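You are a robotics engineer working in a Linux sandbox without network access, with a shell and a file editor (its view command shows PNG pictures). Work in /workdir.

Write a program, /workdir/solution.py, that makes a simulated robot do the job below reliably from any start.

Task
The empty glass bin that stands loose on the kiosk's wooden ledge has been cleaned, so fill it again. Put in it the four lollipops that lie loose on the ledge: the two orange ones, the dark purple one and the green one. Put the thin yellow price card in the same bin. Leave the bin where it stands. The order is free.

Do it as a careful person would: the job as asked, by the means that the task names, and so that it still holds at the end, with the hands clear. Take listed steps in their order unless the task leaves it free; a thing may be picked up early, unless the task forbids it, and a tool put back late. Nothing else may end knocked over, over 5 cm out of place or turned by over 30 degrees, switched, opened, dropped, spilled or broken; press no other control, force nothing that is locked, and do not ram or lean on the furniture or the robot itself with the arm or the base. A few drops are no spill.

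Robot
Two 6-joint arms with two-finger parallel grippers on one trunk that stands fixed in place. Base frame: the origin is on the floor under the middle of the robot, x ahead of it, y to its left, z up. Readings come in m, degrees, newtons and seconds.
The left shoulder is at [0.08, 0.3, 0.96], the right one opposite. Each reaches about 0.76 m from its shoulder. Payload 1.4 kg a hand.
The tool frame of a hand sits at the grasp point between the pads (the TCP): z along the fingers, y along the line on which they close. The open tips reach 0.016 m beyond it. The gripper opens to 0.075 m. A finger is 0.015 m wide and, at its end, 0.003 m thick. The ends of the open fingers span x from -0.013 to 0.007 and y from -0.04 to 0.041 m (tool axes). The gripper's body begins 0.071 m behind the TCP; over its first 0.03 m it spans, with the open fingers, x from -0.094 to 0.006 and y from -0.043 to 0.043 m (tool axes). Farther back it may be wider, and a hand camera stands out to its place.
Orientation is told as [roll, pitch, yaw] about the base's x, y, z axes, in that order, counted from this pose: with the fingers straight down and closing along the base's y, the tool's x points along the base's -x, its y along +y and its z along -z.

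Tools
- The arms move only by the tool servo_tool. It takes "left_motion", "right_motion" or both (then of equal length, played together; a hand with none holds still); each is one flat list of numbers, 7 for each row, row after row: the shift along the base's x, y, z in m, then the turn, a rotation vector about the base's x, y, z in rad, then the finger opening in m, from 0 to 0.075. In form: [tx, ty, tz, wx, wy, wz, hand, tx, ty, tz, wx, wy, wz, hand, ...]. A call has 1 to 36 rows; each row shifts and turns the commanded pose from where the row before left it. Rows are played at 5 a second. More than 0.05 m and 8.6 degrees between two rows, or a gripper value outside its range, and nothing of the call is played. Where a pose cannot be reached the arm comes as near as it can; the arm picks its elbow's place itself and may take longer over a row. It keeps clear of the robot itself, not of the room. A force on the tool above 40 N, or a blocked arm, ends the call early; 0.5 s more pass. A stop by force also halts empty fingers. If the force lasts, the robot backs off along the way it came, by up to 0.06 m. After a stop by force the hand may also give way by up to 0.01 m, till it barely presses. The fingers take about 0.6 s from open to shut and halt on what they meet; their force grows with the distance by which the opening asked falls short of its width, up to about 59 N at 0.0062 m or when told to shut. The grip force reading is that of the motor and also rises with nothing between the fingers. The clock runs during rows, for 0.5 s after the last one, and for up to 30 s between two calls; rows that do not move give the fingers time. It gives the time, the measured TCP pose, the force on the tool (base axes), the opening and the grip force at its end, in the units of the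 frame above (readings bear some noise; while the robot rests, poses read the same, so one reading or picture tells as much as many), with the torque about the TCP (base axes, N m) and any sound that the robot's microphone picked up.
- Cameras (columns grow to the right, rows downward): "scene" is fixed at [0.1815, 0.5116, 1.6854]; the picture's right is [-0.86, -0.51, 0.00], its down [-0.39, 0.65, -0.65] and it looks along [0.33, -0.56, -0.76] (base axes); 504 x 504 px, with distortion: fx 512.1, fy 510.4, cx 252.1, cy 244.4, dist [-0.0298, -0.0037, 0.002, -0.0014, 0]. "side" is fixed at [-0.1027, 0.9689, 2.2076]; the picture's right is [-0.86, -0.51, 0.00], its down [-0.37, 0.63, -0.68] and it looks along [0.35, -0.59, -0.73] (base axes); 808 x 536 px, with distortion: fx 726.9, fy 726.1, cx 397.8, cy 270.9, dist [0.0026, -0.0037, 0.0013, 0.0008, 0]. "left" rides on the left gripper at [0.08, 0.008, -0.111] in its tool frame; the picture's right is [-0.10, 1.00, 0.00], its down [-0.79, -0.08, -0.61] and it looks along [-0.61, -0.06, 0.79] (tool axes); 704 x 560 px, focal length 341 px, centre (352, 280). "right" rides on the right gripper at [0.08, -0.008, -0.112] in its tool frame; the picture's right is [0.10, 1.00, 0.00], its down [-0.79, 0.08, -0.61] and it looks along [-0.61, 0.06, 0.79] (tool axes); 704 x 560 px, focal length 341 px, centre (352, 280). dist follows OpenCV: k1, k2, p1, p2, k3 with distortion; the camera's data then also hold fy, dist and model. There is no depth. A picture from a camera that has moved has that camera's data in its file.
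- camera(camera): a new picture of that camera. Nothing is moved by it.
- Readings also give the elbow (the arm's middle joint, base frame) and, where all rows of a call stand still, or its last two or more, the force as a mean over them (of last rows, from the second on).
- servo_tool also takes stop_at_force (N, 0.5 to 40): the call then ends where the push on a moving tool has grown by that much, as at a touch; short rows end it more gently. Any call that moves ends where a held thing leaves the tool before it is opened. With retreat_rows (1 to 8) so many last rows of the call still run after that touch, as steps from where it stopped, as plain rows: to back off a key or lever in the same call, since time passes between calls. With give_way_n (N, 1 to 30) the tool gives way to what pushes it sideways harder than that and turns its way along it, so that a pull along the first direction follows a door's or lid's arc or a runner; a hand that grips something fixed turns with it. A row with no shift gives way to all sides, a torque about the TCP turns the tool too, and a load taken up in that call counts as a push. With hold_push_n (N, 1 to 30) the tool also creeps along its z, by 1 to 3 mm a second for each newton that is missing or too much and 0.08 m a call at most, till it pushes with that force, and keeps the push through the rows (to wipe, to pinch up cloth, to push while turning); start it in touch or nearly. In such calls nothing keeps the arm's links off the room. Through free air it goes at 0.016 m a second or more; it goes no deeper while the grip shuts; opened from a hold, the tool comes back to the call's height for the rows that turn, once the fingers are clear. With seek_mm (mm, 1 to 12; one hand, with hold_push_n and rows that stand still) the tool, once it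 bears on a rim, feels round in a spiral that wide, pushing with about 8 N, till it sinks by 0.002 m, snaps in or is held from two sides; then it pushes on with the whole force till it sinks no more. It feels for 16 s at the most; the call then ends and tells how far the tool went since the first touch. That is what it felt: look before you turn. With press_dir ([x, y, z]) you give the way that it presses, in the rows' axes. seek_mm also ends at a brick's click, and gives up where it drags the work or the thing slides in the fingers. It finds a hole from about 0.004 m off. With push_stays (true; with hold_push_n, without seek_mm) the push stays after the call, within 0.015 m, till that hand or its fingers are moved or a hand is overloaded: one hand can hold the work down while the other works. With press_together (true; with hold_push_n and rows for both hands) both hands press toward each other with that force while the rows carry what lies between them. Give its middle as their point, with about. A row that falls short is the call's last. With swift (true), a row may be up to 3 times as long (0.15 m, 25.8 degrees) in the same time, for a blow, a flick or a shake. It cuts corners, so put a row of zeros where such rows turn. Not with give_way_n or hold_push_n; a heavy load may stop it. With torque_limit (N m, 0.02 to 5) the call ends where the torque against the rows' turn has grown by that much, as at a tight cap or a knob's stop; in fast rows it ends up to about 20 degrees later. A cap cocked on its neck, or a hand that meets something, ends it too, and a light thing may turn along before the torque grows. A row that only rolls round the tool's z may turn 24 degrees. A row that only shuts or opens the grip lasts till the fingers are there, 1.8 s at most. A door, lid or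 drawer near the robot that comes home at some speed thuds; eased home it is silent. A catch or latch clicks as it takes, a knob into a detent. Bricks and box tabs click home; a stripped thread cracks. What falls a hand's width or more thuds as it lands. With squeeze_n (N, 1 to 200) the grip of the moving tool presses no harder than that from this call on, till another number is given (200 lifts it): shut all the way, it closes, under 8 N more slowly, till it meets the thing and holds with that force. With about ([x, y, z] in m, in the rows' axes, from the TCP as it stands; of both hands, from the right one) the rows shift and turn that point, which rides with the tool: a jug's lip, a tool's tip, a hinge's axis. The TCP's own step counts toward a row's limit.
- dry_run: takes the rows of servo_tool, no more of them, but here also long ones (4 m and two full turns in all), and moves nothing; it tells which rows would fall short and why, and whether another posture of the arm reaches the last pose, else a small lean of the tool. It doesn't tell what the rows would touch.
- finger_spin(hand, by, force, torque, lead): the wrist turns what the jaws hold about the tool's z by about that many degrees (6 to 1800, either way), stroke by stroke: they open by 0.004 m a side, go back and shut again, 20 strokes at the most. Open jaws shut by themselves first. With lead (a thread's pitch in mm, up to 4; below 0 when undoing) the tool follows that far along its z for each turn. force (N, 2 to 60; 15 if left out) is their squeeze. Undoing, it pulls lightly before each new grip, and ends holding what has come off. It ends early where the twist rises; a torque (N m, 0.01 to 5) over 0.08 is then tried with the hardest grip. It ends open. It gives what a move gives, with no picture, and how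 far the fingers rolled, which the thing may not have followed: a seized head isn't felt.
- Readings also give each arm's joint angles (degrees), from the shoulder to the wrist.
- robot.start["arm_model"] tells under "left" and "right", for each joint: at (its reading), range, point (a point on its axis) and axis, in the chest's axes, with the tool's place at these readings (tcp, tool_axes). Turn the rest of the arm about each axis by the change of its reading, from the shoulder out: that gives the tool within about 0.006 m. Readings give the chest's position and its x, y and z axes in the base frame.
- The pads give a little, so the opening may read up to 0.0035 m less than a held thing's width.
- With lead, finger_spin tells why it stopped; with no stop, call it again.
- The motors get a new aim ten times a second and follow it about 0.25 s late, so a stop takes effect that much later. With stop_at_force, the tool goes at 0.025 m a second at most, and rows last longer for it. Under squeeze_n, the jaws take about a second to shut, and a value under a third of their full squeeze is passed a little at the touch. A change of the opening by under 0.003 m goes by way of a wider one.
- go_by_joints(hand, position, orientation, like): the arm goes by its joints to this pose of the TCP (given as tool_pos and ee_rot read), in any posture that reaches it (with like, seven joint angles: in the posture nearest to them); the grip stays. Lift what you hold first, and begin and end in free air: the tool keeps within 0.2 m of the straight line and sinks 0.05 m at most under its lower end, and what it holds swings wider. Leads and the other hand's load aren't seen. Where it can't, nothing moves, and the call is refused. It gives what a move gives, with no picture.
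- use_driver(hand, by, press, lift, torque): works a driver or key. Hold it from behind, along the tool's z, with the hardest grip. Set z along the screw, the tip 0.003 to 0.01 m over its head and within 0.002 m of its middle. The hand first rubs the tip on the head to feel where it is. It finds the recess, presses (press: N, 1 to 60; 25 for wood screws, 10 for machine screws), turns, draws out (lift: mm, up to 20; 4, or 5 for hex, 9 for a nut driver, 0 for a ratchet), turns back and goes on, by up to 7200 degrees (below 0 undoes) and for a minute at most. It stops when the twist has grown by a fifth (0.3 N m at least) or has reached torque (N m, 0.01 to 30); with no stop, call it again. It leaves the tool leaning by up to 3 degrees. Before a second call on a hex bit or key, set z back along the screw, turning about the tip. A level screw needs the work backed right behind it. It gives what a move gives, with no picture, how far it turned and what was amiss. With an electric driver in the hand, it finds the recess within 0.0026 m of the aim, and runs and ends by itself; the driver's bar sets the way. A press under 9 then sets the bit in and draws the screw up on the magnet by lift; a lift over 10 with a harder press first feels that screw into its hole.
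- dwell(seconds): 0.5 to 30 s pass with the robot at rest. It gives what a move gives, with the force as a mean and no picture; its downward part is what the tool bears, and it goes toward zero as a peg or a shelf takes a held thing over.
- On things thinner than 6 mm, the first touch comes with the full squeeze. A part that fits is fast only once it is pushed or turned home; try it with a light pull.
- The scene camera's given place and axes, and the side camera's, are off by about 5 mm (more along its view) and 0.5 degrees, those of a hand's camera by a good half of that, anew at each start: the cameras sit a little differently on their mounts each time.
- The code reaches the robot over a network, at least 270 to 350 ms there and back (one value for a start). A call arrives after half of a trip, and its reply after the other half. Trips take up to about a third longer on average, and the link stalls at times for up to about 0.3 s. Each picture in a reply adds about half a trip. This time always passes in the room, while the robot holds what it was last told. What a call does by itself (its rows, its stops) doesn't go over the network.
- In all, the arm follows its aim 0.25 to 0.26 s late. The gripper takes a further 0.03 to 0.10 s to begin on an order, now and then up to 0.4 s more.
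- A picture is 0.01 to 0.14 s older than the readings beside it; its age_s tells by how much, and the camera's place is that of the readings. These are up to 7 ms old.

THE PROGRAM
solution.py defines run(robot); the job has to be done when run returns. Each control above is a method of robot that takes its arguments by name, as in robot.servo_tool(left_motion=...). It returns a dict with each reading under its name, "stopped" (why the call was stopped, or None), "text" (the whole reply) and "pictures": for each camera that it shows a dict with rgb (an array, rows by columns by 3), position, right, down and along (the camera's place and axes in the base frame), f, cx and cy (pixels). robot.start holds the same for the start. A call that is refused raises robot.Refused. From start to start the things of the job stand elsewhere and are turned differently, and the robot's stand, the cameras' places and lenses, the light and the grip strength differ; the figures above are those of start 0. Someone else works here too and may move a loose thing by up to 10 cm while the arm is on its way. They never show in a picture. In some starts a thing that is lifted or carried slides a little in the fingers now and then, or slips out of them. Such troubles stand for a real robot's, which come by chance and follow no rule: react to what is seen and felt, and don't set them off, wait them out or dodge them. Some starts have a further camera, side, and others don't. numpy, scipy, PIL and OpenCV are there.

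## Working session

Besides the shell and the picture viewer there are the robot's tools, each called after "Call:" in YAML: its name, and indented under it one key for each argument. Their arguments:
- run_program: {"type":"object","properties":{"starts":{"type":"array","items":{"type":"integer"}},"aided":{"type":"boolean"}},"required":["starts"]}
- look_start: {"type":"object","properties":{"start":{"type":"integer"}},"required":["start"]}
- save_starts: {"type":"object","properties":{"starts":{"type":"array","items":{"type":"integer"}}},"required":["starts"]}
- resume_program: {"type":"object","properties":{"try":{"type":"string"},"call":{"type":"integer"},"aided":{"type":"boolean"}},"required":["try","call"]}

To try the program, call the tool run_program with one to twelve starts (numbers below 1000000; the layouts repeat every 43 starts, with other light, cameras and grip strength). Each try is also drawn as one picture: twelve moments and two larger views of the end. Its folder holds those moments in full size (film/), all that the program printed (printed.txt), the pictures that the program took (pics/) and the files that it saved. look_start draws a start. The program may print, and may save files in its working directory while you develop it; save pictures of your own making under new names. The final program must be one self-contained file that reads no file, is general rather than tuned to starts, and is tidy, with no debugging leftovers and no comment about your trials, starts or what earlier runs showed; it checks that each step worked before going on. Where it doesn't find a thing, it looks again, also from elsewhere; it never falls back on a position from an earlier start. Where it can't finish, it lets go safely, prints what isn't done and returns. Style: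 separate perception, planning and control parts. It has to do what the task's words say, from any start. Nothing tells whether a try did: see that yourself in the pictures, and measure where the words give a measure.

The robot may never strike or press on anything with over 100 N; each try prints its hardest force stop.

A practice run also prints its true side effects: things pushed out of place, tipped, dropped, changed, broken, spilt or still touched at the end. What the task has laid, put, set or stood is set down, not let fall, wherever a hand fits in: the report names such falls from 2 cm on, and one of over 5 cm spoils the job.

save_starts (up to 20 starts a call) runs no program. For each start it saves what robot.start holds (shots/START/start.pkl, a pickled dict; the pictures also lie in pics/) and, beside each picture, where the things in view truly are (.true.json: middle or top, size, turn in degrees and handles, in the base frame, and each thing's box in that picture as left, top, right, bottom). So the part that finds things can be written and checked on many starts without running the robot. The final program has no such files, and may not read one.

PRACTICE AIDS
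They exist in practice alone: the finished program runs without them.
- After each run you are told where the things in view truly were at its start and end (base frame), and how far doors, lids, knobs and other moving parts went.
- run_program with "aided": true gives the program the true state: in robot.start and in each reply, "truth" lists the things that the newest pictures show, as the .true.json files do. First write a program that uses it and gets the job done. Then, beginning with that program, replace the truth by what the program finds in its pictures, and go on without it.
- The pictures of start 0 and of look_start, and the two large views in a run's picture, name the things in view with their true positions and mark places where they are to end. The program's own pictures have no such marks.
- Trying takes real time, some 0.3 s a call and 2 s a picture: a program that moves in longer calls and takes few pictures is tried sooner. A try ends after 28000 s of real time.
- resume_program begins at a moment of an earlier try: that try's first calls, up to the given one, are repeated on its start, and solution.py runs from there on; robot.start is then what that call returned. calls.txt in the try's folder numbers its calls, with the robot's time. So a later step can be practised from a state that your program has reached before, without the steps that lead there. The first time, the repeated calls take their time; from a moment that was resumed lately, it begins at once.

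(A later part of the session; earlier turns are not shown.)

```bash
cd /workdir; ls -la . src dev; wc -l src/*; cat src/a_geometry.py
```

```text
.:
total 64
drwxr-xr-x 10 agent agent  4096 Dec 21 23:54 .
drwxr-xr-x 22 root  root   4096 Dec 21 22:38 ..
drwx------  3 agent agent  4096 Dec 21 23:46 .config
drwxr-xr-x  2 agent agent  4096 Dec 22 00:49 dev
drwxr-xr-x  2 agent agent  4096 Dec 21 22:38 pics
drwxr-xr-x 19 agent agent  4096 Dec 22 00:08 runs
drwxr-xr-x 62 agent agent  4096 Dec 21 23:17 shots
-rw-r--r--  1 agent agent 23374 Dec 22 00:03 solution.py
drwxr-xr-x  2 agent agent  4096 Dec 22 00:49 src
drwxr-xr-x  3 agent agent  4096 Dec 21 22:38 start0
drwxr-xr-x  2 agent agent  4096 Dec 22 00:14 v

dev:
total 19280
drwxr-xr-x  2 agent agent     4096 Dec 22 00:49 .
drwxr-xr-x 10 agent agent     4096 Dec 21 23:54 ..
-rw-r--r--  1 agent agent     1839 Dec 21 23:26 base.py
-rw-r--r--  1 agent agent     1409 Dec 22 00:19 cache.py
-rw-r--r--  1 agent agent     1274 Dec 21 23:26 e1.py
-rw-r--r--  1 agent agent     1539 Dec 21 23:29 e2.py
-rw-r--r--  1 agent agent     1532 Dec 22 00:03 e3.py
-rw-r--r--  1 agent agent     2196 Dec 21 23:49 errfit.py
-rw-r--r--  1 agent agent     1211 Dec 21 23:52 fr.py
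-rw-r--r--  1 agent agent   131613 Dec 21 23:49 gt.pkl
-rw-r--r--  1 agent agent     1504 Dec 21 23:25 kin.py
-rw-r--r--  1 agent agent     1772 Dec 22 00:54 p1.py
-rw-r--r--  1 agent agent     1468 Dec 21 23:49 plotmap.py
-rw-r--r--  1 agent agent      710 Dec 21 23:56 rec.py
-rw-r--r--  1 agent agent     2535 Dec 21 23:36 sfm.py
-rw-r--r--  1 agent agent     3599 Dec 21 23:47 sfm2.py
-rw-r--r--  1 agent agent 19038161 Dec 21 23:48 sfm3.pkl
-rw-r--r--  1 agent agent     3084 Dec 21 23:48 sfm3.py
-rw-r--r--  1 agent agent      864 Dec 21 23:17 summ.py
-rw-r--r--  1 agent agent      856 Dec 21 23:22 summ2.py
-rw-r--r--  1 agent agent      522 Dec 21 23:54 t1.py
-rw-r--r--  1 agent agent     1402 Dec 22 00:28 t10.py
-rw-r--r--  1 agent agent      660 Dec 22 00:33 t11.py
-rw-r--r--  1 agent agent   222102 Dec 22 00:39 t12.pkl
-rw-r--r--  1 agent agent      686 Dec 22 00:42 t12.py
-rw-r--r--  1 agent agent   104286 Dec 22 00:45 t12_0.pkl
-rw-r--r--  1 agent agent   102163 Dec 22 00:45 t12_1.pkl
-rw-r--r--  1 agent agent      439 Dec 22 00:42 t13.py
-rw-r--r--  1 agent agent      819 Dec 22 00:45 t14.py
-rw-r--r--  1 agent agent     1714 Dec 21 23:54 t2.py
-rw-r--r--  1 agent agent     1878 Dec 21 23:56 t3.py
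-rw-r--r--  1 agent agent      674 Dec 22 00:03 t4.py
-rw-r--r--  1 agent agent      583 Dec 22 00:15 t5.py
-rw-r--r--  1 agent agent      369 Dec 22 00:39 t6.py
-rw-r--r--  1 agent agent     1432 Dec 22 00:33 t7.py
-rw-r--r--  1 agent agent      802 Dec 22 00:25 t8.py
-rw-r--r--  1 agent agent      480 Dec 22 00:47 t9.py
-rw-r--r--  1 agent agent     3033 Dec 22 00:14 u.py

src:
total 64
drwxr-xr-x  2 agent agent  4096 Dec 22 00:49 .
drwxr-xr-x 10 agent agent  4096 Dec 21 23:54 ..
-rw-r--r--  1 agent agent  8401 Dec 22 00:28 a_geometry.py
-rw-r--r--  1 agent agent  9540 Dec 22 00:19 b_views.py
-rw-r--r--  1 agent agent 12838 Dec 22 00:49 c_things.py
-rw-r--r--  1 agent agent 12217 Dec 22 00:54 d_plan.py
-rw-r--r--  1 agent agent  3403 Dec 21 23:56 e_control.py
  185 src/a_geometry.py
  190 src/b_views.py
  286 src/c_things.py
  234 src/d_plan.py
   72 src/e_control.py
  967 total
"""Fill the loose glass bin on the kiosk's ledge with four lollipops and the price card.

Parts: geometry and kinematics, perception, planning, control, and the job itself.
Lengths are in m and poses are 4 x 4 matrices. Angles are in rad, except where a
hand's attitude is given as (azimuth, tilt, roll) in degrees.
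"""
import itertools
from dataclasses import dataclass, field
from functools import cached_property

import cv2
import numpy as np
from scipy.optimize import least_squares
from scipy.spatial.transform import Rotation

HANDS = ("left", "right")
SIDE = {"left": 1.0, "right": -1.0}
WIDE_OPEN = 0.075


# ======================================================================================
# Geometry and kinematics
# ======================================================================================

UP = np.array([0.0, 0.0, 1.0])
FINGERS_DOWN = np.diag([-1.0, 1.0, -1.0])


def turn(axis, angle):
    """Rotation matrices about the axis 0, 1 or 2, for an array of angles."""
    angle = np.asarray(angle, float)
    i, j = (axis + 1) % 3, (axis + 2) % 3
    matrix = np.zeros(angle.shape + (3, 3))
    matrix[..., axis, axis] = 1.0
    matrix[..., i, i] = matrix[..., j, j] = np.cos(angle)
    matrix[..., j, i] = np.sin(angle)
    matrix[..., i, j] = -np.sin(angle)
    return matrix


def make_pose(rotation, position):
    rotation, position = np.asarray(rotation, float), np.asarray(position, float)
    pose = np.zeros(np.broadcast_shapes(rotation.shape[:-2], position.shape[:-1]) + (4, 4))
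    pose[..., :3, :3], pose[..., :3, 3], pose[..., 3, 3] = rotation, position, 1.0
    return pose


def attitude(azimuth, tilt, roll=0.0):
    """Fingers leaning `tilt` from straight down toward `azimuth`, rolled about themselves."""
    return (turn(2, np.radians(azimuth)) @ turn(1, -np.radians(tilt))
            @ FINGERS_DOWN @ turn(2, np.radians(roll)))


def place_points(pose, points):
    """Points (..., n, 3) given in a pose's frame, in the frame that the pose is given in."""
    return np.asarray(points) @ np.swapaxes(pose[..., :3, :3], -1, -2) + pose[..., None, :3, 3]


def shifted(pose, shift):
    return make_pose(pose[..., :3, :3], pose[..., :3, 3] + shift)


def nudged(pose, step):
    """The pose shifted by step[:3] and turned about its own origin by step[3:]."""
    return make_pose(Rotation.from_rotvec(step[3:]).as_matrix() @ pose[:3, :3], pose[:3, 3] + step[:3])


def step_between(start, end):
    """The step with which `nudged` takes one pose to the other."""
    spin = Rotation.from_matrix(end[:3, :3] @ start[:3, :3].T).as_rotvec()
    return np.concatenate([end[:3, 3] - start[:3, 3], spin])


def straight_line(start, end, count):
    """`count` poses evenly on the way, the last of them `end`."""
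    step = step_between(start, end)
    return np.array([nudged(start, step * (i + 1) / count) for i in range(count)])


def unit(vectors):
    return vectors / np.maximum(np.linalg.norm(vectors, axis=-1, keepdims=True), 1e-12)


def heading(angle):
    angle = np.asarray(angle, float)
    return np.stack([np.cos(angle), np.sin(angle), np.zeros_like(angle)], -1)


def grid(*axes):
    """Every combination of the axes' values, one in each row."""
    return np.stack(np.meshgrid(*axes, indexing="ij"), -1).reshape(-1, len(axes))


def tool_reading(reply, hand):
    spin = Rotation.from_euler("xyz", reply[f"{hand}_ee_rot"], degrees=True).as_matrix()
    return make_pose(spin @ FINGERS_DOWN, reply[f"{hand}_tool_pos"])


def camera_reading(picture):
    axes = np.stack([picture["right"], picture["down"], picture["along"]], 1)
    return make_pose(Rotation.from_matrix(axes).as_matrix(), picture["position"])


class Arm:
    """One arm's kinematics, and how its true poses differ from the ones it reads.

    The joints are base yaw, shoulder, elbow bend, wrist pitch, wrist yaw and roll.
    `errors` holds six joint offsets, a shift and turn of the arm's base, and a shift
    and turn of the camera on the hand. `levelling` squares the true poses with the ledge.
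    """

    ERROR_SPREAD = np.concatenate([np.radians([1.0, 1.0, 1.0, 3.5, 3.5, 3.5]), [0.012] * 3,
                                   np.radians([0.5] * 3), [0.003] * 3, np.radians([0.3] * 3)])
    LEAST_BEND = np.radians(12.0)

    def __init__(self, start, hand):
        model = start["arm_model"][hand]
        used = [0, 1, 3, 4, 5, 6]
        points = np.array(model["point"])[used]
        tcp, tool_axes = np.array(model["tcp"]), np.array(model["tool_axes"])
        roll_axis = tool_axes[2]
        wrist = points[5] + roll_axis * (roll_axis @ (points[4] - points[5]))
        self.hand = hand
        self.base = np.array([*points[0, :2], points[1, 2]]) + start["chest position"]
        self.shoulder_out = np.linalg.norm(points[1, :2] - points[0, :2])
        self.links = np.linalg.norm(np.diff([points[1], points[2], points[3], wrist], axis=0), axis=1)
        self.tcp_from_wrist = tool_axes @ (tcp - wrist)
        self.errors, self.levelling = np.zeros(18), np.eye(4)
        self.mount = np.linalg.inv(tool_reading(start, hand)) @ camera_reading(start["pictures"][hand])

        travel = np.radians(np.array(model["range"])[used] - np.array(model["at"])[used, None])
        upper, fore = unit(points[2] - points[1]), unit(points[3] - points[2])
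        self.elbow_zero = np.radians(model["at"][3]) - np.arccos(upper @ fore)
        self.limits = self.joints(make_pose(tool_axes.T, tcp + start["chest position"]))[:, None] + travel
        self.limits[0] = np.radians([-90.0, 90.0])
        self.limits[2, 0] = self.LEAST_BEND

    def skeleton(self, joints):
        """The elbow, the wrist's pitch joint and the wrist's middle, for joints (..., 6)."""
        lean = np.cumsum(joints[..., 1:4], -1) + [0.0, 0.0, self.elbow_zero]
        out = self.shoulder_out + np.cumsum(self.links * np.sin(lean), -1)
        rise = np.cumsum(self.links * np.cos(lean), -1)
        return self.base + out[..., None] * heading(joints[..., :1]) + rise[..., None] * UP

    def pose(self, joints):
        pitch = joints[..., 1:4].sum(-1) + self.elbow_zero
        rotation = (turn(2, joints[..., 0]) @ turn(1, pitch)
                    @ turn(0, joints[..., 4]) @ turn(2, joints[..., 5]))
        return make_pose(rotation, self.skeleton(joints)[..., 2, :] + rotation @ self.tcp_from_wrist)

    def joints(self, pose):
        """Joint angles for poses (..., 4, 4); a pose too far away gets a straight elbow."""
        wrist = pose[..., :3, 3] - pose[..., :3, :3] @ self.tcp_from_wrist - self.base
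        yaw = np.arctan2(wrist[..., 1], wrist[..., 0])
        local = turn(2, -yaw) @ pose[..., :3, :3]
        pitch = np.arctan2(local[..., 0, 2], local[..., 2, 2]) % (2 * np.pi)
        upper, fore, last = self.links
        out = np.hypot(wrist[..., 0], wrist[..., 1]) - self.shoulder_out - last * np.sin(pitch)
        rise = wrist[..., 2] - last * np.cos(pitch)
        bend = np.arccos(np.clip((out ** 2 + rise ** 2 - upper ** 2 - fore ** 2) / (2 * upper * fore), -1, 1))
        shoulder = np.arctan2(out, rise) - np.arctan2(fore * np.sin(bend), upper + fore * np.cos(bend))
        return np.stack([yaw, shoulder, bend, pitch - shoulder - bend - self.elbow_zero,
                         -np.arcsin(np.clip(local[..., 1, 2], -1, 1)),
                         np.arctan2(local[..., 1, 0], local[..., 1, 1])], -1)

    def base_error(self, errors):
        rotation = Rotation.from_rotvec(errors[9:12]).as_matrix()
        return self.levelling @ make_pose(rotation, self.base + errors[6:9] - rotation @ self.base)

    def true_pose(self, joints, errors=None):
        """Where the tool truly is when the arm reads these joint angles."""
        errors = self.errors if errors is None else errors
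        return self.base_error(errors) @ self.pose(joints + errors[:6])

    def true_mount(self, errors=None):
        return nudged(self.mount, (self.errors if errors is None else errors)[12:])

    def joints_for(self, pose):
        """The joint readings at which the tool truly has these poses."""
        return self.joints(np.linalg.inv(self.base_error(self.errors)) @ pose) - self.errors[:6]

    def slack(self, pose):
        """How far the joint nearest to its end stays from it, for true poses; below 0 out of reach."""
        joints = self.joints_for(pose)
        return np.minimum(joints - self.limits[:, 0], self.limits[:, 1] - joints).min(-1)
```

```bash
cd /workdir; cat src/b_views.py src/e_control.py
```

```text
# ======================================================================================
# Perception: pictures and self-calibration
# ======================================================================================

# Corners of one finger in the tool frame, with y counted outward from its pad.
FINGER = np.array([[0.006, 0.0, 0.016], [-0.005, 0.0, 0.016], [0.006, 0.003, 0.016], [-0.005, 0.003, 0.016],
                   [0.007, 0.0, -0.070], [0.007, 0.029, -0.062], [0.007, 0.029, -0.070],
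                   [-0.090, 0.0, -0.062], [-0.090, 0.029, -0.062], [-0.090, 0.029, -0.070]])
FINGERTIP = np.array([0.0046, 0.0022, 0.016])
PALM = grid([-0.094, 0.008], [-0.05, 0.05], [-0.100, -0.061])


def finger_points(points, opening, side):
    """Points of one finger in the tool frame, for the finger on that side of y."""
    return (points + [0.0, opening / 2, 0.0]) * [1.0, side, 1.0]


class View:
    """A picture from a hand's camera, with the best estimate of where it was taken."""

    def __init__(self, picture, arm, opening):
        self.arm, self.opening = arm, opening
        self.rgb = np.ascontiguousarray(picture["rgb"])
        self.focal = float(picture["f"])
        self.centre = np.array([picture["cx"], picture["cy"]]) - 0.5
        self.joints = arm.joints(camera_reading(picture) @ np.linalg.inv(arm.mount))
        self.wobble = np.zeros(6)
        self.locate()

    def predicted(self, errors):
        return self.arm.true_pose(self.joints, errors) @ self.arm.true_mount(errors)

    def locate(self):
        self.pose = nudged(self.predicted(self.arm.errors), self.wobble)
        self.tool = self.pose @ np.linalg.inv(self.arm.true_mount())
        self.clear = np.ones(self.rgb.shape[:2], np.uint8)
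        for part in (finger_points(FINGER, self.opening, 1), finger_points(FINGER, self.opening, -1), PALM):
            corners = self.project(place_points(self.tool, part))[0]
            cv2.fillConvexPoly(self.clear, cv2.convexHull(corners.astype(np.int32)), 0)
        self.clear = cv2.erode(self.clear, np.ones((5, 5), np.uint8))

    @property
    def position(self):
        return self.pose[:3, 3]

    @cached_property
    def cues(self):
        return colour_cues(self.rgb)

    def project(self, points, pose=None):
        """Pixels and depths of points (..., 3)."""
        pose = self.pose if pose is None else pose
        local = (points - pose[:3, 3]) @ pose[:3, :3]
        depth = np.maximum(local[..., 2], 1e-3)
        return self.centre + self.focal * local[..., :2] / depth[..., None], depth

    def rays(self, pixels):
        flat = (pixels - self.centre) / self.focal
        return unit(np.concatenate([flat, np.ones_like(flat[..., :1])], -1)) @ self.pose[:3, :3].T

    def sees(self, pixels):
        """1 where the pixel is in the picture and not behind the hand's own fingers."""
        return sample(self.clear, pixels, cv2.INTER_NEAREST).astype(np.float32)


def sample(image, pixels, how=cv2.INTER_LINEAR):
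    """An image's values at pixels (..., 2); 0 outside it."""
    flat = np.clip(pixels.reshape(-1, 2), -1e4, 1e4).astype(np.float32)
    width = 4096
    padded = np.concatenate([flat, np.zeros((width - len(flat) % width, 2), np.float32)])
    values = cv2.remap(image, padded.reshape(-1, width, 2), None, how)
    return values.reshape((-1,) + image.shape[2:])[:len(flat)].reshape(pixels.shape[:-1] + image.shape[2:])


def slope(function, at, step=1e-5):
    """The Jacobian of a function, by differences."""
    base = function(at)
    return np.stack([(function(at + step * axis) - base) / step for axis in np.eye(len(at))], -1)


def landmarks(view):
    """Pixels and descriptors of the distinctive spots in a view."""
    grey = cv2.cvtColor(view.rgb, cv2.COLOR_RGB2GRAY)
    spots, codes = cv2.SIFT_create(1500, contrastThreshold=0.02).detectAndCompute(
        grey, cv2.erode(view.clear, np.ones((13, 13), np.uint8)))
    return np.array([spot.pt for spot in spots]) - 0.25, np.sqrt(codes / (codes.sum(1, keepdims=True) + 1e-9))


def match_landmarks(codes_a, codes_b):
    """Indices of the spots that are clearly each other's best match."""
    distance = np.sqrt(np.maximum(2 - 2 * codes_a @ codes_b.T, 0))
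    rows, best = np.arange(len(codes_a)), distance.argmin(1)
    mutual = distance.argmin(0)[best] == rows
    nearest = distance[rows, best]
    distance[rows, best] = np.inf
    good = mutual & (nearest < 0.75 * distance.min(1))
    return rows[good], best[good]


def find_fingertips(views):
    """The open fingertips (tool frame) with their pixels: they alone stay the same in all views."""
    stack = np.log(np.array([cv2.GaussianBlur(view.rgb, (0, 0), 0.7) for view in views], np.float32) + 12)
    light = stack.mean(-1, keepdims=True)
    change = np.sqrt((stack - light).var(0).sum(-1)) + 0.3 * light[..., 0].std(0)
    found = []
    for side in (1, -1):
        tip = finger_points(FINGERTIP, WIDE_OPEN, side)
        column, row = views[0].project(tip, views[0].arm.mount)[0].astype(int) - [28, 24]
        patch = change[row:row + 58, column:column + 56]
        still = (patch < (np.percentile(patch, 8) + np.median(patch)) / 2).astype(np.uint8)
        labels = cv2.connectedComponents(cv2.morphologyEx(still, cv2.MORPH_OPEN, np.ones((3, 3))))[1]
        if labels[-1].any():
            rows, columns = np.nonzero(labels == np.bincount(labels[-1][labels[-1] > 0]).argmax())
            found.append((tip, np.array([column + columns[rows < rows.min() + 3].mean(), row + rows.min() - 0.5])))
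    return found


class Calibration:
    """Finds both arms' errors from spots that are seen in several views."""

    WOBBLE = np.array([0.0008] * 3 + [np.radians(0.15)] * 3)

    def __init__(self, arms, views):
        self.arms, self.views = list(arms.values()), views
        self.fingertips = [find_fingertips([view for view in views if view.arm is arm]) for arm in self.arms]
        spots = [landmarks(view) for view in views]
        self.pairs = []
        for i, j in itertools.combinations(range(len(views)), 2):
            a, b = match_landmarks(spots[i][1], spots[j][1])
            if len(a) >= 10:
                self.pairs.append((i, j, spots[i][0][a], spots[j][0][b]))

    def solve(self):
        """Fits the errors; gives the share of matched spots that then agree."""
        for tolerance in np.repeat([0.05, 0.025, 0.012, 0.006, 0.003, 0.002], 3):
            misses = self.improve(tolerance)
        return float(np.mean(np.abs(misses) < 0.004))

    def improve(self, tolerance):
        """One Gauss-Newton step on the arms' errors and each view's own small wobble."""
        count = len(self.views)
        hessian, gradient, misses = self.ray_equations(tolerance)
        to_poses = np.zeros((6 * count, 36 + 6 * count))
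        to_poses[:, 36:] = np.eye(6 * count)
        for i, view in enumerate(self.views):
            first, now = 18 * self.arms.index(view.arm), view.predicted(view.arm.errors)
            to_poses[6 * i:6 * i + 6, first:first + 18] = slope(
                lambda errors: step_between(now, view.predicted(errors)), view.arm.errors)
        state = np.concatenate([arm.errors for arm in self.arms] + [view.wobble for view in self.views])
        stiffness = np.concatenate([Arm.ERROR_SPREAD] * 2 + [self.WOBBLE] * count) ** -2.0
        hessian = to_poses.T @ hessian @ to_poses + np.diag(stiffness)
        gradient = to_poses.T @ gradient + stiffness * state
        for k, arm in enumerate(self.arms):
            own = slice(18 * k, 18 * k + 18)
            for tip, pixel in self.fingertips[k]:
                def off(errors):
                    return self.views[0].project(tip, arm.true_mount(errors))[0] - pixel
                miss, jacobian = off(arm.errors), slope(off, arm.errors)
                weight = 1 / (1 + miss @ miss / (1500 * tolerance) ** 2)
                hessian[own, own] += weight * jacobian.T @ jacobian
                gradient[own] += weight * jacobian.T @ miss
        state = state - np.linalg.solve(hessian, gradient)
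        for k, arm in enumerate(self.arms):
            arm.errors = state[18 * k:18 * k + 18]
        for view, wobble in zip(self.views, state[36:].reshape(-1, 6)):
            view.wobble = wobble
            view.locate()
        return misses

    def ray_equations(self, tolerance):
        """Normal equations, in the views' poses, for the rays to one spot to meet."""
        size = 6 * len(self.views)
        hessian, gradient, misses = np.zeros((size, size)), np.zeros(size), []
        for i, j, pixels_a, pixels_b in self.pairs:
            a, b = self.views[i].rays(pixels_a), self.views[j].rays(pixels_b)
            baseline = self.views[j].position - self.views[i].position
            along = unit(baseline)
            normal, turn_a, turn_b = np.cross(a, b), np.cross(b, along), np.cross(along, a)
            scale = np.sqrt((turn_a ** 2 + turn_b ** 2).sum(1) + 1e-4)
            miss = normal @ along / scale
            by_shift = (normal - np.outer(normal @ along, along)) / np.linalg.norm(baseline)
            jacobian = np.hstack([-by_shift, np.cross(a, turn_a), by_shift, np.cross(b, turn_b)]) / scale[:, None]
            weight = (1 + (miss / tolerance) ** 2) ** -2 / (2 * tolerance) ** 2
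            both = np.r_[6 * i:6 * i + 6, 6 * j:6 * j + 6]
            hessian[np.ix_(both, both)] += jacobian.T @ (jacobian * weight[:, None])
            gradient[both] += jacobian.T @ (miss * weight)
            misses.append(miss)
        return hessian, gradient, np.concatenate(misses)


# ======================================================================================
# Control
# ======================================================================================

class Interrupted(Exception):
    """A move ended before its time: the hand met something, or what it held got away."""


class Rig:
    """Moves the hands to true poses and takes pictures."""

    def __init__(self, robot):
        self.robot, self.reply = robot, robot.start
        self.arms = {hand: Arm(robot.start, hand) for hand in HANDS}
        self.asked_opening = {hand: WIDE_OPEN for hand in HANDS}

    def joints(self, hand):
        return self.arms[hand].joints(tool_reading(self.reply, hand))

    def pose(self, hand):
        return self.arms[hand].true_pose(self.joints(hand))

    def opening(self, hand):
        return self.reply[f"{hand}_opening"]

    def look(self, hand):
        return View(self.robot.camera(camera=hand)["pictures"][hand], self.arms[hand], self.opening(hand))

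    def play(self, hand, steps, **options):
        """Sends steps (n, 6) of the commanded pose to the arm."""
        rows = np.column_stack([steps, np.full(len(steps), self.asked_opening[hand])])
        for first in range(0, len(rows), 36):
            motion = {f"{hand}_motion": rows[first:first + 36].ravel().tolist()}
            self.reply = self.robot.servo_tool(**motion, **options)
            if self.reply["stopped"]:
                raise Interrupted(self.reply["stopped"])

    def move(self, hand, poses, stride=0.025, opening=None, **options):
        """Goes through true poses, straight in the joints from each to the next."""
        arm = self.arms[hand]
        if opening is not None:
            self.asked_opening[hand] = float(opening)
        corners = np.vstack([self.joints(hand), arm.joints_for(np.reshape(poses, (-1, 4, 4)))])
        readings = arm.pose(joint_path(arm, corners, stride))
        self.play(hand, [step_between(a, b) for a, b in zip(readings, readings[1:])], **options)

    def settle(self, hand, pose, within=0.0015, tries=3):
        """Takes out what the joints' friction left of the way to a pose; gives what remains."""
        for _ in range(tries):
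            left = step_between(self.pose(hand), pose)
            if np.linalg.norm(left[:3]) < within and np.linalg.norm(left[3:]) < 12 * within:
                break
            self.move(hand, pose, stride=0.006)
        return np.linalg.norm(pose[:3, 3] - self.pose(hand)[:3, 3])

    def grip(self, hand, opening, rows=3, **options):
        self.asked_opening[hand] = float(opening)
        self.play(hand, np.zeros((rows, 6)), **options)
        return self.opening(hand)


def joint_path(arm, corners, stride):
    """Joint angles along straight pieces between the corners, at most `stride` of tool travel apart."""
    fine = np.vstack([corners[:1]] + [np.linspace(a, b, 21)[1:] for a, b in zip(corners, corners[1:])])
    poses = arm.pose(fine)
    shift = np.linalg.norm(np.diff(poses[:, :3, 3], axis=0), axis=1)
    spin = Rotation.from_matrix(poses[1:, :3, :3] @ np.swapaxes(poses[:-1, :3, :3], 1, 2)).magnitude()
    progress = np.concatenate([[0.0], np.cumsum(np.maximum(shift / stride, spin / min(0.12, 6 * stride)) + 1e-9)])
    marks = np.linspace(0.0, progress[-1], int(np.ceil(progress[-1])) + 1)
    return np.stack([np.interp(marks, progress, column) for column in fine.T], 1)
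```

```bash
cd /workdir; cat src/c_things.py
```

```text
# ======================================================================================
# Perception: the things on the ledge
# ======================================================================================

LEDGE_TOP = 0.93
LEDGE_DEPTH = 0.189
LEDGE_THICKNESS = 0.018
LEDGE_FREE_LENGTH = 0.61
HEAD_RADIUS = 0.0145
STICK_LENGTH = 0.0855
STICK_AXIS = np.array([np.cos(0.145), 0.0, -np.sin(0.145)])
BIN_OUTER = np.array([0.160, 0.120])
BIN_WALL = 0.005
BIN_HEIGHT = 0.065
BIN_FLOOR = 0.004
CARD_SIZE = np.array([0.100, 0.070])
GRIPPER_PATCH = np.s_[440:540, 260:440]
BIN_AREA = np.array([[0.42, -0.25], [0.78, 0.25]])


def ramp(values, zero, one):
    return np.clip((values - zero) / (one - zero), 0.0, 1.0)


def thin_lines(image):
    """What stands out from its surroundings as a thin line."""
    disc = cv2.getStructuringElement(cv2.MORPH_ELLIPSE, (17, 17))
    return cv2.morphologyEx(image, cv2.MORPH_TOPHAT, disc)


def colour_cues(rgb):
    """For each pixel, from 0 to 1, how much it looks like each material."""
    smooth = cv2.GaussianBlur(rgb.astype(np.float32), (0, 0), 0.6)
    grey = np.median(smooth[GRIPPER_PATCH], axis=(0, 1)) + 5
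    light = np.log(smooth * (grey.mean() / grey) + 10)
    red, yellow = light[..., 0] - light[..., 1], light[..., 1] - light[..., 2]
    wood = red > min(0.55, np.percentile(red, 95))
    bright = light[..., 1] - np.percentile(light[..., 1][wood], 80)
    detail = np.linalg.norm(cv2.morphologyEx(light, cv2.MORPH_GRADIENT, np.ones((5, 5))), axis=-1)
    green = ramp(red, 0.05, -0.1) * ramp(yellow, 0.1, 0.3) * ramp(bright, 0.0, 0.4)
    warm = ramp(red, -0.1, 0.05) * ramp(yellow - red, 0.5, 0.25) * ramp(bright + np.maximum(red, 0), -0.3, 0.1)
    cues = {
        "wrapper": np.maximum(green, warm),
        "blue": ramp(red + yellow, -0.15, -0.4),
        "print": ramp(detail, 0.15, 0.5),
        "stick": ramp(thin_lines(ramp(yellow - 0.6 * np.maximum(red, 0), -0.2, 0.7)), 0.08, 0.45),
        "glass": ramp(thin_lines(-red), 0.03, 0.3) * ramp(red, 0.25, 0.0),
        "card": ramp(bright, 0.3, 0.9) * ramp(np.abs(red), 0.5, 0.15) * ramp(yellow, 0.8, 0.5),
    }
    cues = {name: cv2.GaussianBlur(cue.astype(np.float32), (0, 0), 1.0) for name, cue in cues.items()}
    return {**cues, "light": light}


def read_cue(view, cue, points):
    """A cue's values at points (..., 3), and their weights: none where hidden, more where near."""
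    pixels, depth = view.project(points)
    return sample(view.cues[cue], pixels), view.sees(pixels) * np.minimum(0.25 / depth, 1.5) ** 2


def read_contrast(view, points, across, full):
    """How much the colour changes from one side of the points to the other, with weights."""
    (one, weights), (other, too) = (read_cue(view, "light", points + side * across) for side in (1, -1))
    return np.minimum(np.linalg.norm(one - other, axis=-1) / full, 1.0), np.minimum(weights, too)


def frame_of(places):
    """Poses for places given as (x, y, z, yaw)."""
    return make_pose(turn(2, places[..., 3]), places[..., :3])


def outline(size, height, count=10):
    """Points round a level rectangle."""
    along = (np.arange(count) + 0.5) / count - 0.5
    flat = np.vstack([grid(along, [-0.5, 0.5]), grid([-0.5, 0.5], along)]) * size
    return np.column_stack([flat, np.full(len(flat), height)])


@dataclass
class Shape:
    """How a kind of thing looks: cues expected (weight above 0) or not at points in its own frame."""
    name: str
    height: float
    half_turns: int
    least_certainty: float
    layers: list

    def score(self, views, frames):
        total = 0.0
        for cue, weight, points in self.layers:
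            spots = place_points(frames, points)
            total = total + weight * weighted_mean([read_cue(view, cue, spots) for view in views])
        return total

    def certainty(self, views, frame):
        return self.score(views, frame)

    def overlap(self, one, other):
        return np.linalg.norm(one.position - other.position) < 0.06


class LollipopShape(Shape):
    """A lollipop, with its frame in the middle of its head and x along its stick."""

    HEAD = np.vstack([radius * heading(np.arange(8) * np.pi / 4) for radius in (0.005, 0.010)])
    STICK = np.outer(np.linspace(0.032, 0.082, 14), STICK_AXIS)
    RING = heading(np.arange(24) * np.pi / 12)[:, :2]

    def __init__(self):
        super().__init__("lollipop", HEAD_RADIUS, 2, 0.42, [
            ("print", 0.4, self.HEAD), ("print", -0.3, 0.025 * heading(np.linspace(0.8, 5.5, 14))),
            ("stick", 0.6, self.STICK), ("stick", -0.5, np.vstack([self.STICK + [0, y, 0] for y in (-0.01, 0.01)]))])

    def readings(self, views, frames):
        """For each view: the ball's outline, the colours within it, the stick and what lies beside that."""
        middle, stick = frames[..., None, :3, 3], place_points(frames, self.STICK)
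        for view in views:
            across = unit(np.cross(middle - view.position, UP))
            ring = self.RING @ np.concatenate([across, unit(np.cross(across, middle - view.position))], -2)
            aside = 0.007 * unit(np.cross(stick - view.position, stick - middle))
            yield (read_contrast(view, middle + HEAD_RADIUS * ring, 0.0015 * ring, 0.6),
                   read_cue(view, "wrapper", middle + 0.009 * ring), read_cue(view, "stick", stick),
                   read_cue(view, "stick", np.concatenate([stick + aside, stick - aside], -2)))

    def score(self, views, frames):
        rim, wrapper, stick, beside = map(weighted_mean, zip(*self.readings(views, frames)))
        return rim + 0.3 * wrapper + 0.6 * stick - 0.3 * beside

    def certainty(self, views, frame):
        """High only with an outline all round, a wrapper's colours within it and a stick that stands out."""
        rims, *others = zip(*self.readings(views, frame))
        wrapper, stick, beside = map(weighted_mean, others)
        arcs = weighted_mean([(values.reshape(6, 4), weights.reshape(6, 4)) for values, weights in rims])
        return np.sqrt(np.sort(arcs)[:3].mean() * max(stick - beside, 0.0) * wrapper)

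    def overlap(self, one, other):
        sticks = place_points(one.frame, self.STICK)[:, None] - place_points(other.frame, self.STICK)
        shared = np.mean(np.linalg.norm(sticks, axis=-1).min(1) < 0.004)
        return shared > 0.4 or np.linalg.norm(one.position - other.position) < 0.024


def weighted_mean(readings):
    """The mean over several views' (values, weights) and their last axis; little seen counts less."""
    total = sum((values * weights).mean(-1) for values, weights in readings)
    return total / np.maximum(sum(weights.mean(-1) for _, weights in readings), 0.35)


BIN = Shape("bin", 0.0, 1, 0.45, [
    ("glass", 0.6, outline(BIN_OUTER - BIN_WALL, BIN_HEIGHT - 0.001)),
    ("glass", 0.2, grid(*np.outer(BIN_OUTER - BIN_WALL, [-0.5, 0.5]), np.linspace(0.01, 0.055, 5))),
    ("glass", 0.2, outline(BIN_OUTER - BIN_WALL, 0.002))])
CARD = Shape("card", 0.001, 1, 0.55, [
    ("card", 1.0, np.vstack([outline(CARD_SIZE - gap, 0.0) for gap in (0.002, 0.007)])),
    ("card", -1.0, np.vstack([outline(CARD_SIZE + gap, 0.0) for gap in (0.002, 0.007)]))])
LOLLIPOP = LollipopShape()


@dataclass(eq=False)
class Thing:
    shape: Shape
    place: np.ndarray
    certainty: float

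    @property
    def position(self):
        return self.place[:3]

    @property
    def frame(self):
        return frame_of(self.place)


def climb(score, start, steps):
    """The values near `start` with the best score; a step of 0 holds a value."""
    moves = grid(*[[0.0, -step, step] if step else [0.0] for step in steps])
    best, scale = np.array(start, float), 1.0
    for _ in range(30):
        scores = score(best + scale * moves)
        best = best + scale * moves[scores.argmax()]
        scale = scale if scores.argmax() else scale / 2
        if scale < 0.1:
            break
    return best


def refine(shape, views, place, free_height=False):
    steps = [0.003, 0.003, 0.003 * free_height, 0.05]
    place = climb(lambda places: shape.score(views, frame_of(places)), place, steps)
    return Thing(shape, place, float(shape.certainty(views, frame_of(place))))


def likely_places(shape, views, area, floor, count):
    """The places in an area where a shape's template best fits the views, seen from above."""
    cell, reach = 0.003, 35
    xs, ys = (np.arange(low - reach * cell, high + reach * cell, cell) for low, high in area.T)
    yaws = np.radians(np.arange(0, 180 * shape.half_turns, 5))
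    fits = np.zeros((len(yaws), len(xs), len(ys)), np.float32)
    for cue, weight, points in shape.layers:
        plane = grid(xs, ys, [floor + shape.height + points[:, 2].mean()])[:, None]
        plan = weighted_mean([read_cue(view, cue, plane) for view in views]).reshape(len(xs), len(ys))
        plan = cv2.GaussianBlur(plan.astype(np.float32), (0, 0), 0.6)
        for fit, yaw in zip(fits, yaws):
            kernel = np.zeros((2 * reach + 1,) * 2, np.float32)
            cells = np.rint(points @ turn(2, yaw).T / cell).astype(int) + reach
            np.add.at(kernel, (cells[:, 0], cells[:, 1]), weight / len(points))
            fit += cv2.filter2D(plan, -1, kernel)
    best = fits.max(0)
    peaks = (best == cv2.dilate(best, np.ones((9, 9))))[reach:-reach, reach:-reach]
    cells = np.argwhere(peaks) + reach
    cells = cells[np.argsort(-best[tuple(cells.T)])[:count]]
    return [np.array([xs[i], ys[j], floor + shape.height, yaws[fits[:, i, j].argmax()]]) for i, j in cells]


def find(shape, views, area, floor=LEDGE_TOP, free_height=False, tries=4):
    """The things of a shape that the views show in an area, the clearest first."""
    found = [refine(shape, views, place, free_height) for place in likely_places(shape, views, area, floor, tries)]
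    kept = []
    for thing in sorted(found, key=lambda thing: -thing.certainty):
        if thing.certainty > shape.least_certainty and not any(shape.overlap(thing, other) for other in kept):
            kept.append(thing)
    return kept


@dataclass
class Ledge:
    """The ledge's front edge (x) and the side of the carton that ends its free part on the right (y)."""
    front: float
    right_end: float

    @property
    def area(self):
        return np.array([[self.front - 0.01, self.right_end],
                         [self.front + LEDGE_DEPTH + 0.01, self.right_end + LEDGE_FREE_LENGTH]])


def level_on(bin_, views):
    """The small shift and turn after which the bin stands upright on a ledge at LEDGE_TOP."""
    def leaning(values):
        return make_pose(turn(0, values[..., 4]) @ turn(1, values[..., 5]) @ turn(2, values[..., 3]), values[..., :3])

    best = climb(lambda values: BIN.score(views, leaning(values)), [*bin_.place, 0, 0], [0.001] * 3 + [0.01] * 3)
    return frame_of(np.array([best[0], best[1], LEDGE_TOP, best[3]])) @ np.linalg.inv(leaning(best))


def find_front_edge(views):
    """The x and yaw of the ledge's front, from its three long edges and the plain wood between them."""
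    lines = [(0.0, 0.0, 1.0), (0.0, -LEDGE_THICKNESS, 1.0), (LEDGE_DEPTH, 0.0, 1.0),
             (0.0, -LEDGE_THICKNESS / 2, -1.0), (0.008, 0.0, -1.0), (LEDGE_DEPTH - 0.008, 0.0, -1.0)]

    def score(values):
        frames = make_pose(turn(2, values[:, 1]), values[:, :1] * [1.0, 0.0, 0.0] + LEDGE_TOP * UP)
        total = 0.0
        for behind, height, weight in lines:
            points = place_points(frames, grid([behind], np.linspace(-0.24, 0.24, 33), [height]))
            total = total + weight * weighted_mean([read_contrast(
                view, points, 0.0012 * unit(np.cross(points - view.position, [0, 1, 0])), 0.25) for view in views])
        return total

    guesses = grid(np.arange(0.40, 0.62, 0.002), np.radians(np.arange(-3.0, 3.1, 1.0)))
    return climb(score, guesses[score(guesses).argmax()], [0.001, 0.008])


def find_right_end(views, front):
    """The y of the blue carton's side."""
    ys = np.arange(-0.10, -0.42, -0.002)
    faces = grid(ys, front + np.linspace(0.03, 0.15, 13), LEDGE_TOP + np.linspace(0.015, 0.03, 4))
    faces = faces[:, [1, 0, 2]].reshape(len(ys), -1, 3)
    blue = weighted_mean([read_cue(view, "blue", faces) for view in views])
    return ys[np.argmax(blue > 0.5 * blue.max())]


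def square_up(arms, views, change):
    """Moves the frame of the true poses by a small change."""
    for arm in arms.values():
        arm.levelling = change @ arm.levelling
    for view in views:
        view.locate()


def measure_ledge(arms, views, bin_):
    """Squares the true poses with the ledge and measures it."""
    square_up(arms, views, level_on(bin_, views))
    front, yaw = find_front_edge(views)
    square_up(arms, views, frame_of(np.array([front, 0, 0, 0])) @ np.linalg.inv(frame_of(np.array([front, 0, 0, yaw]))))
    return Ledge(front, find_right_end(views, front))
```

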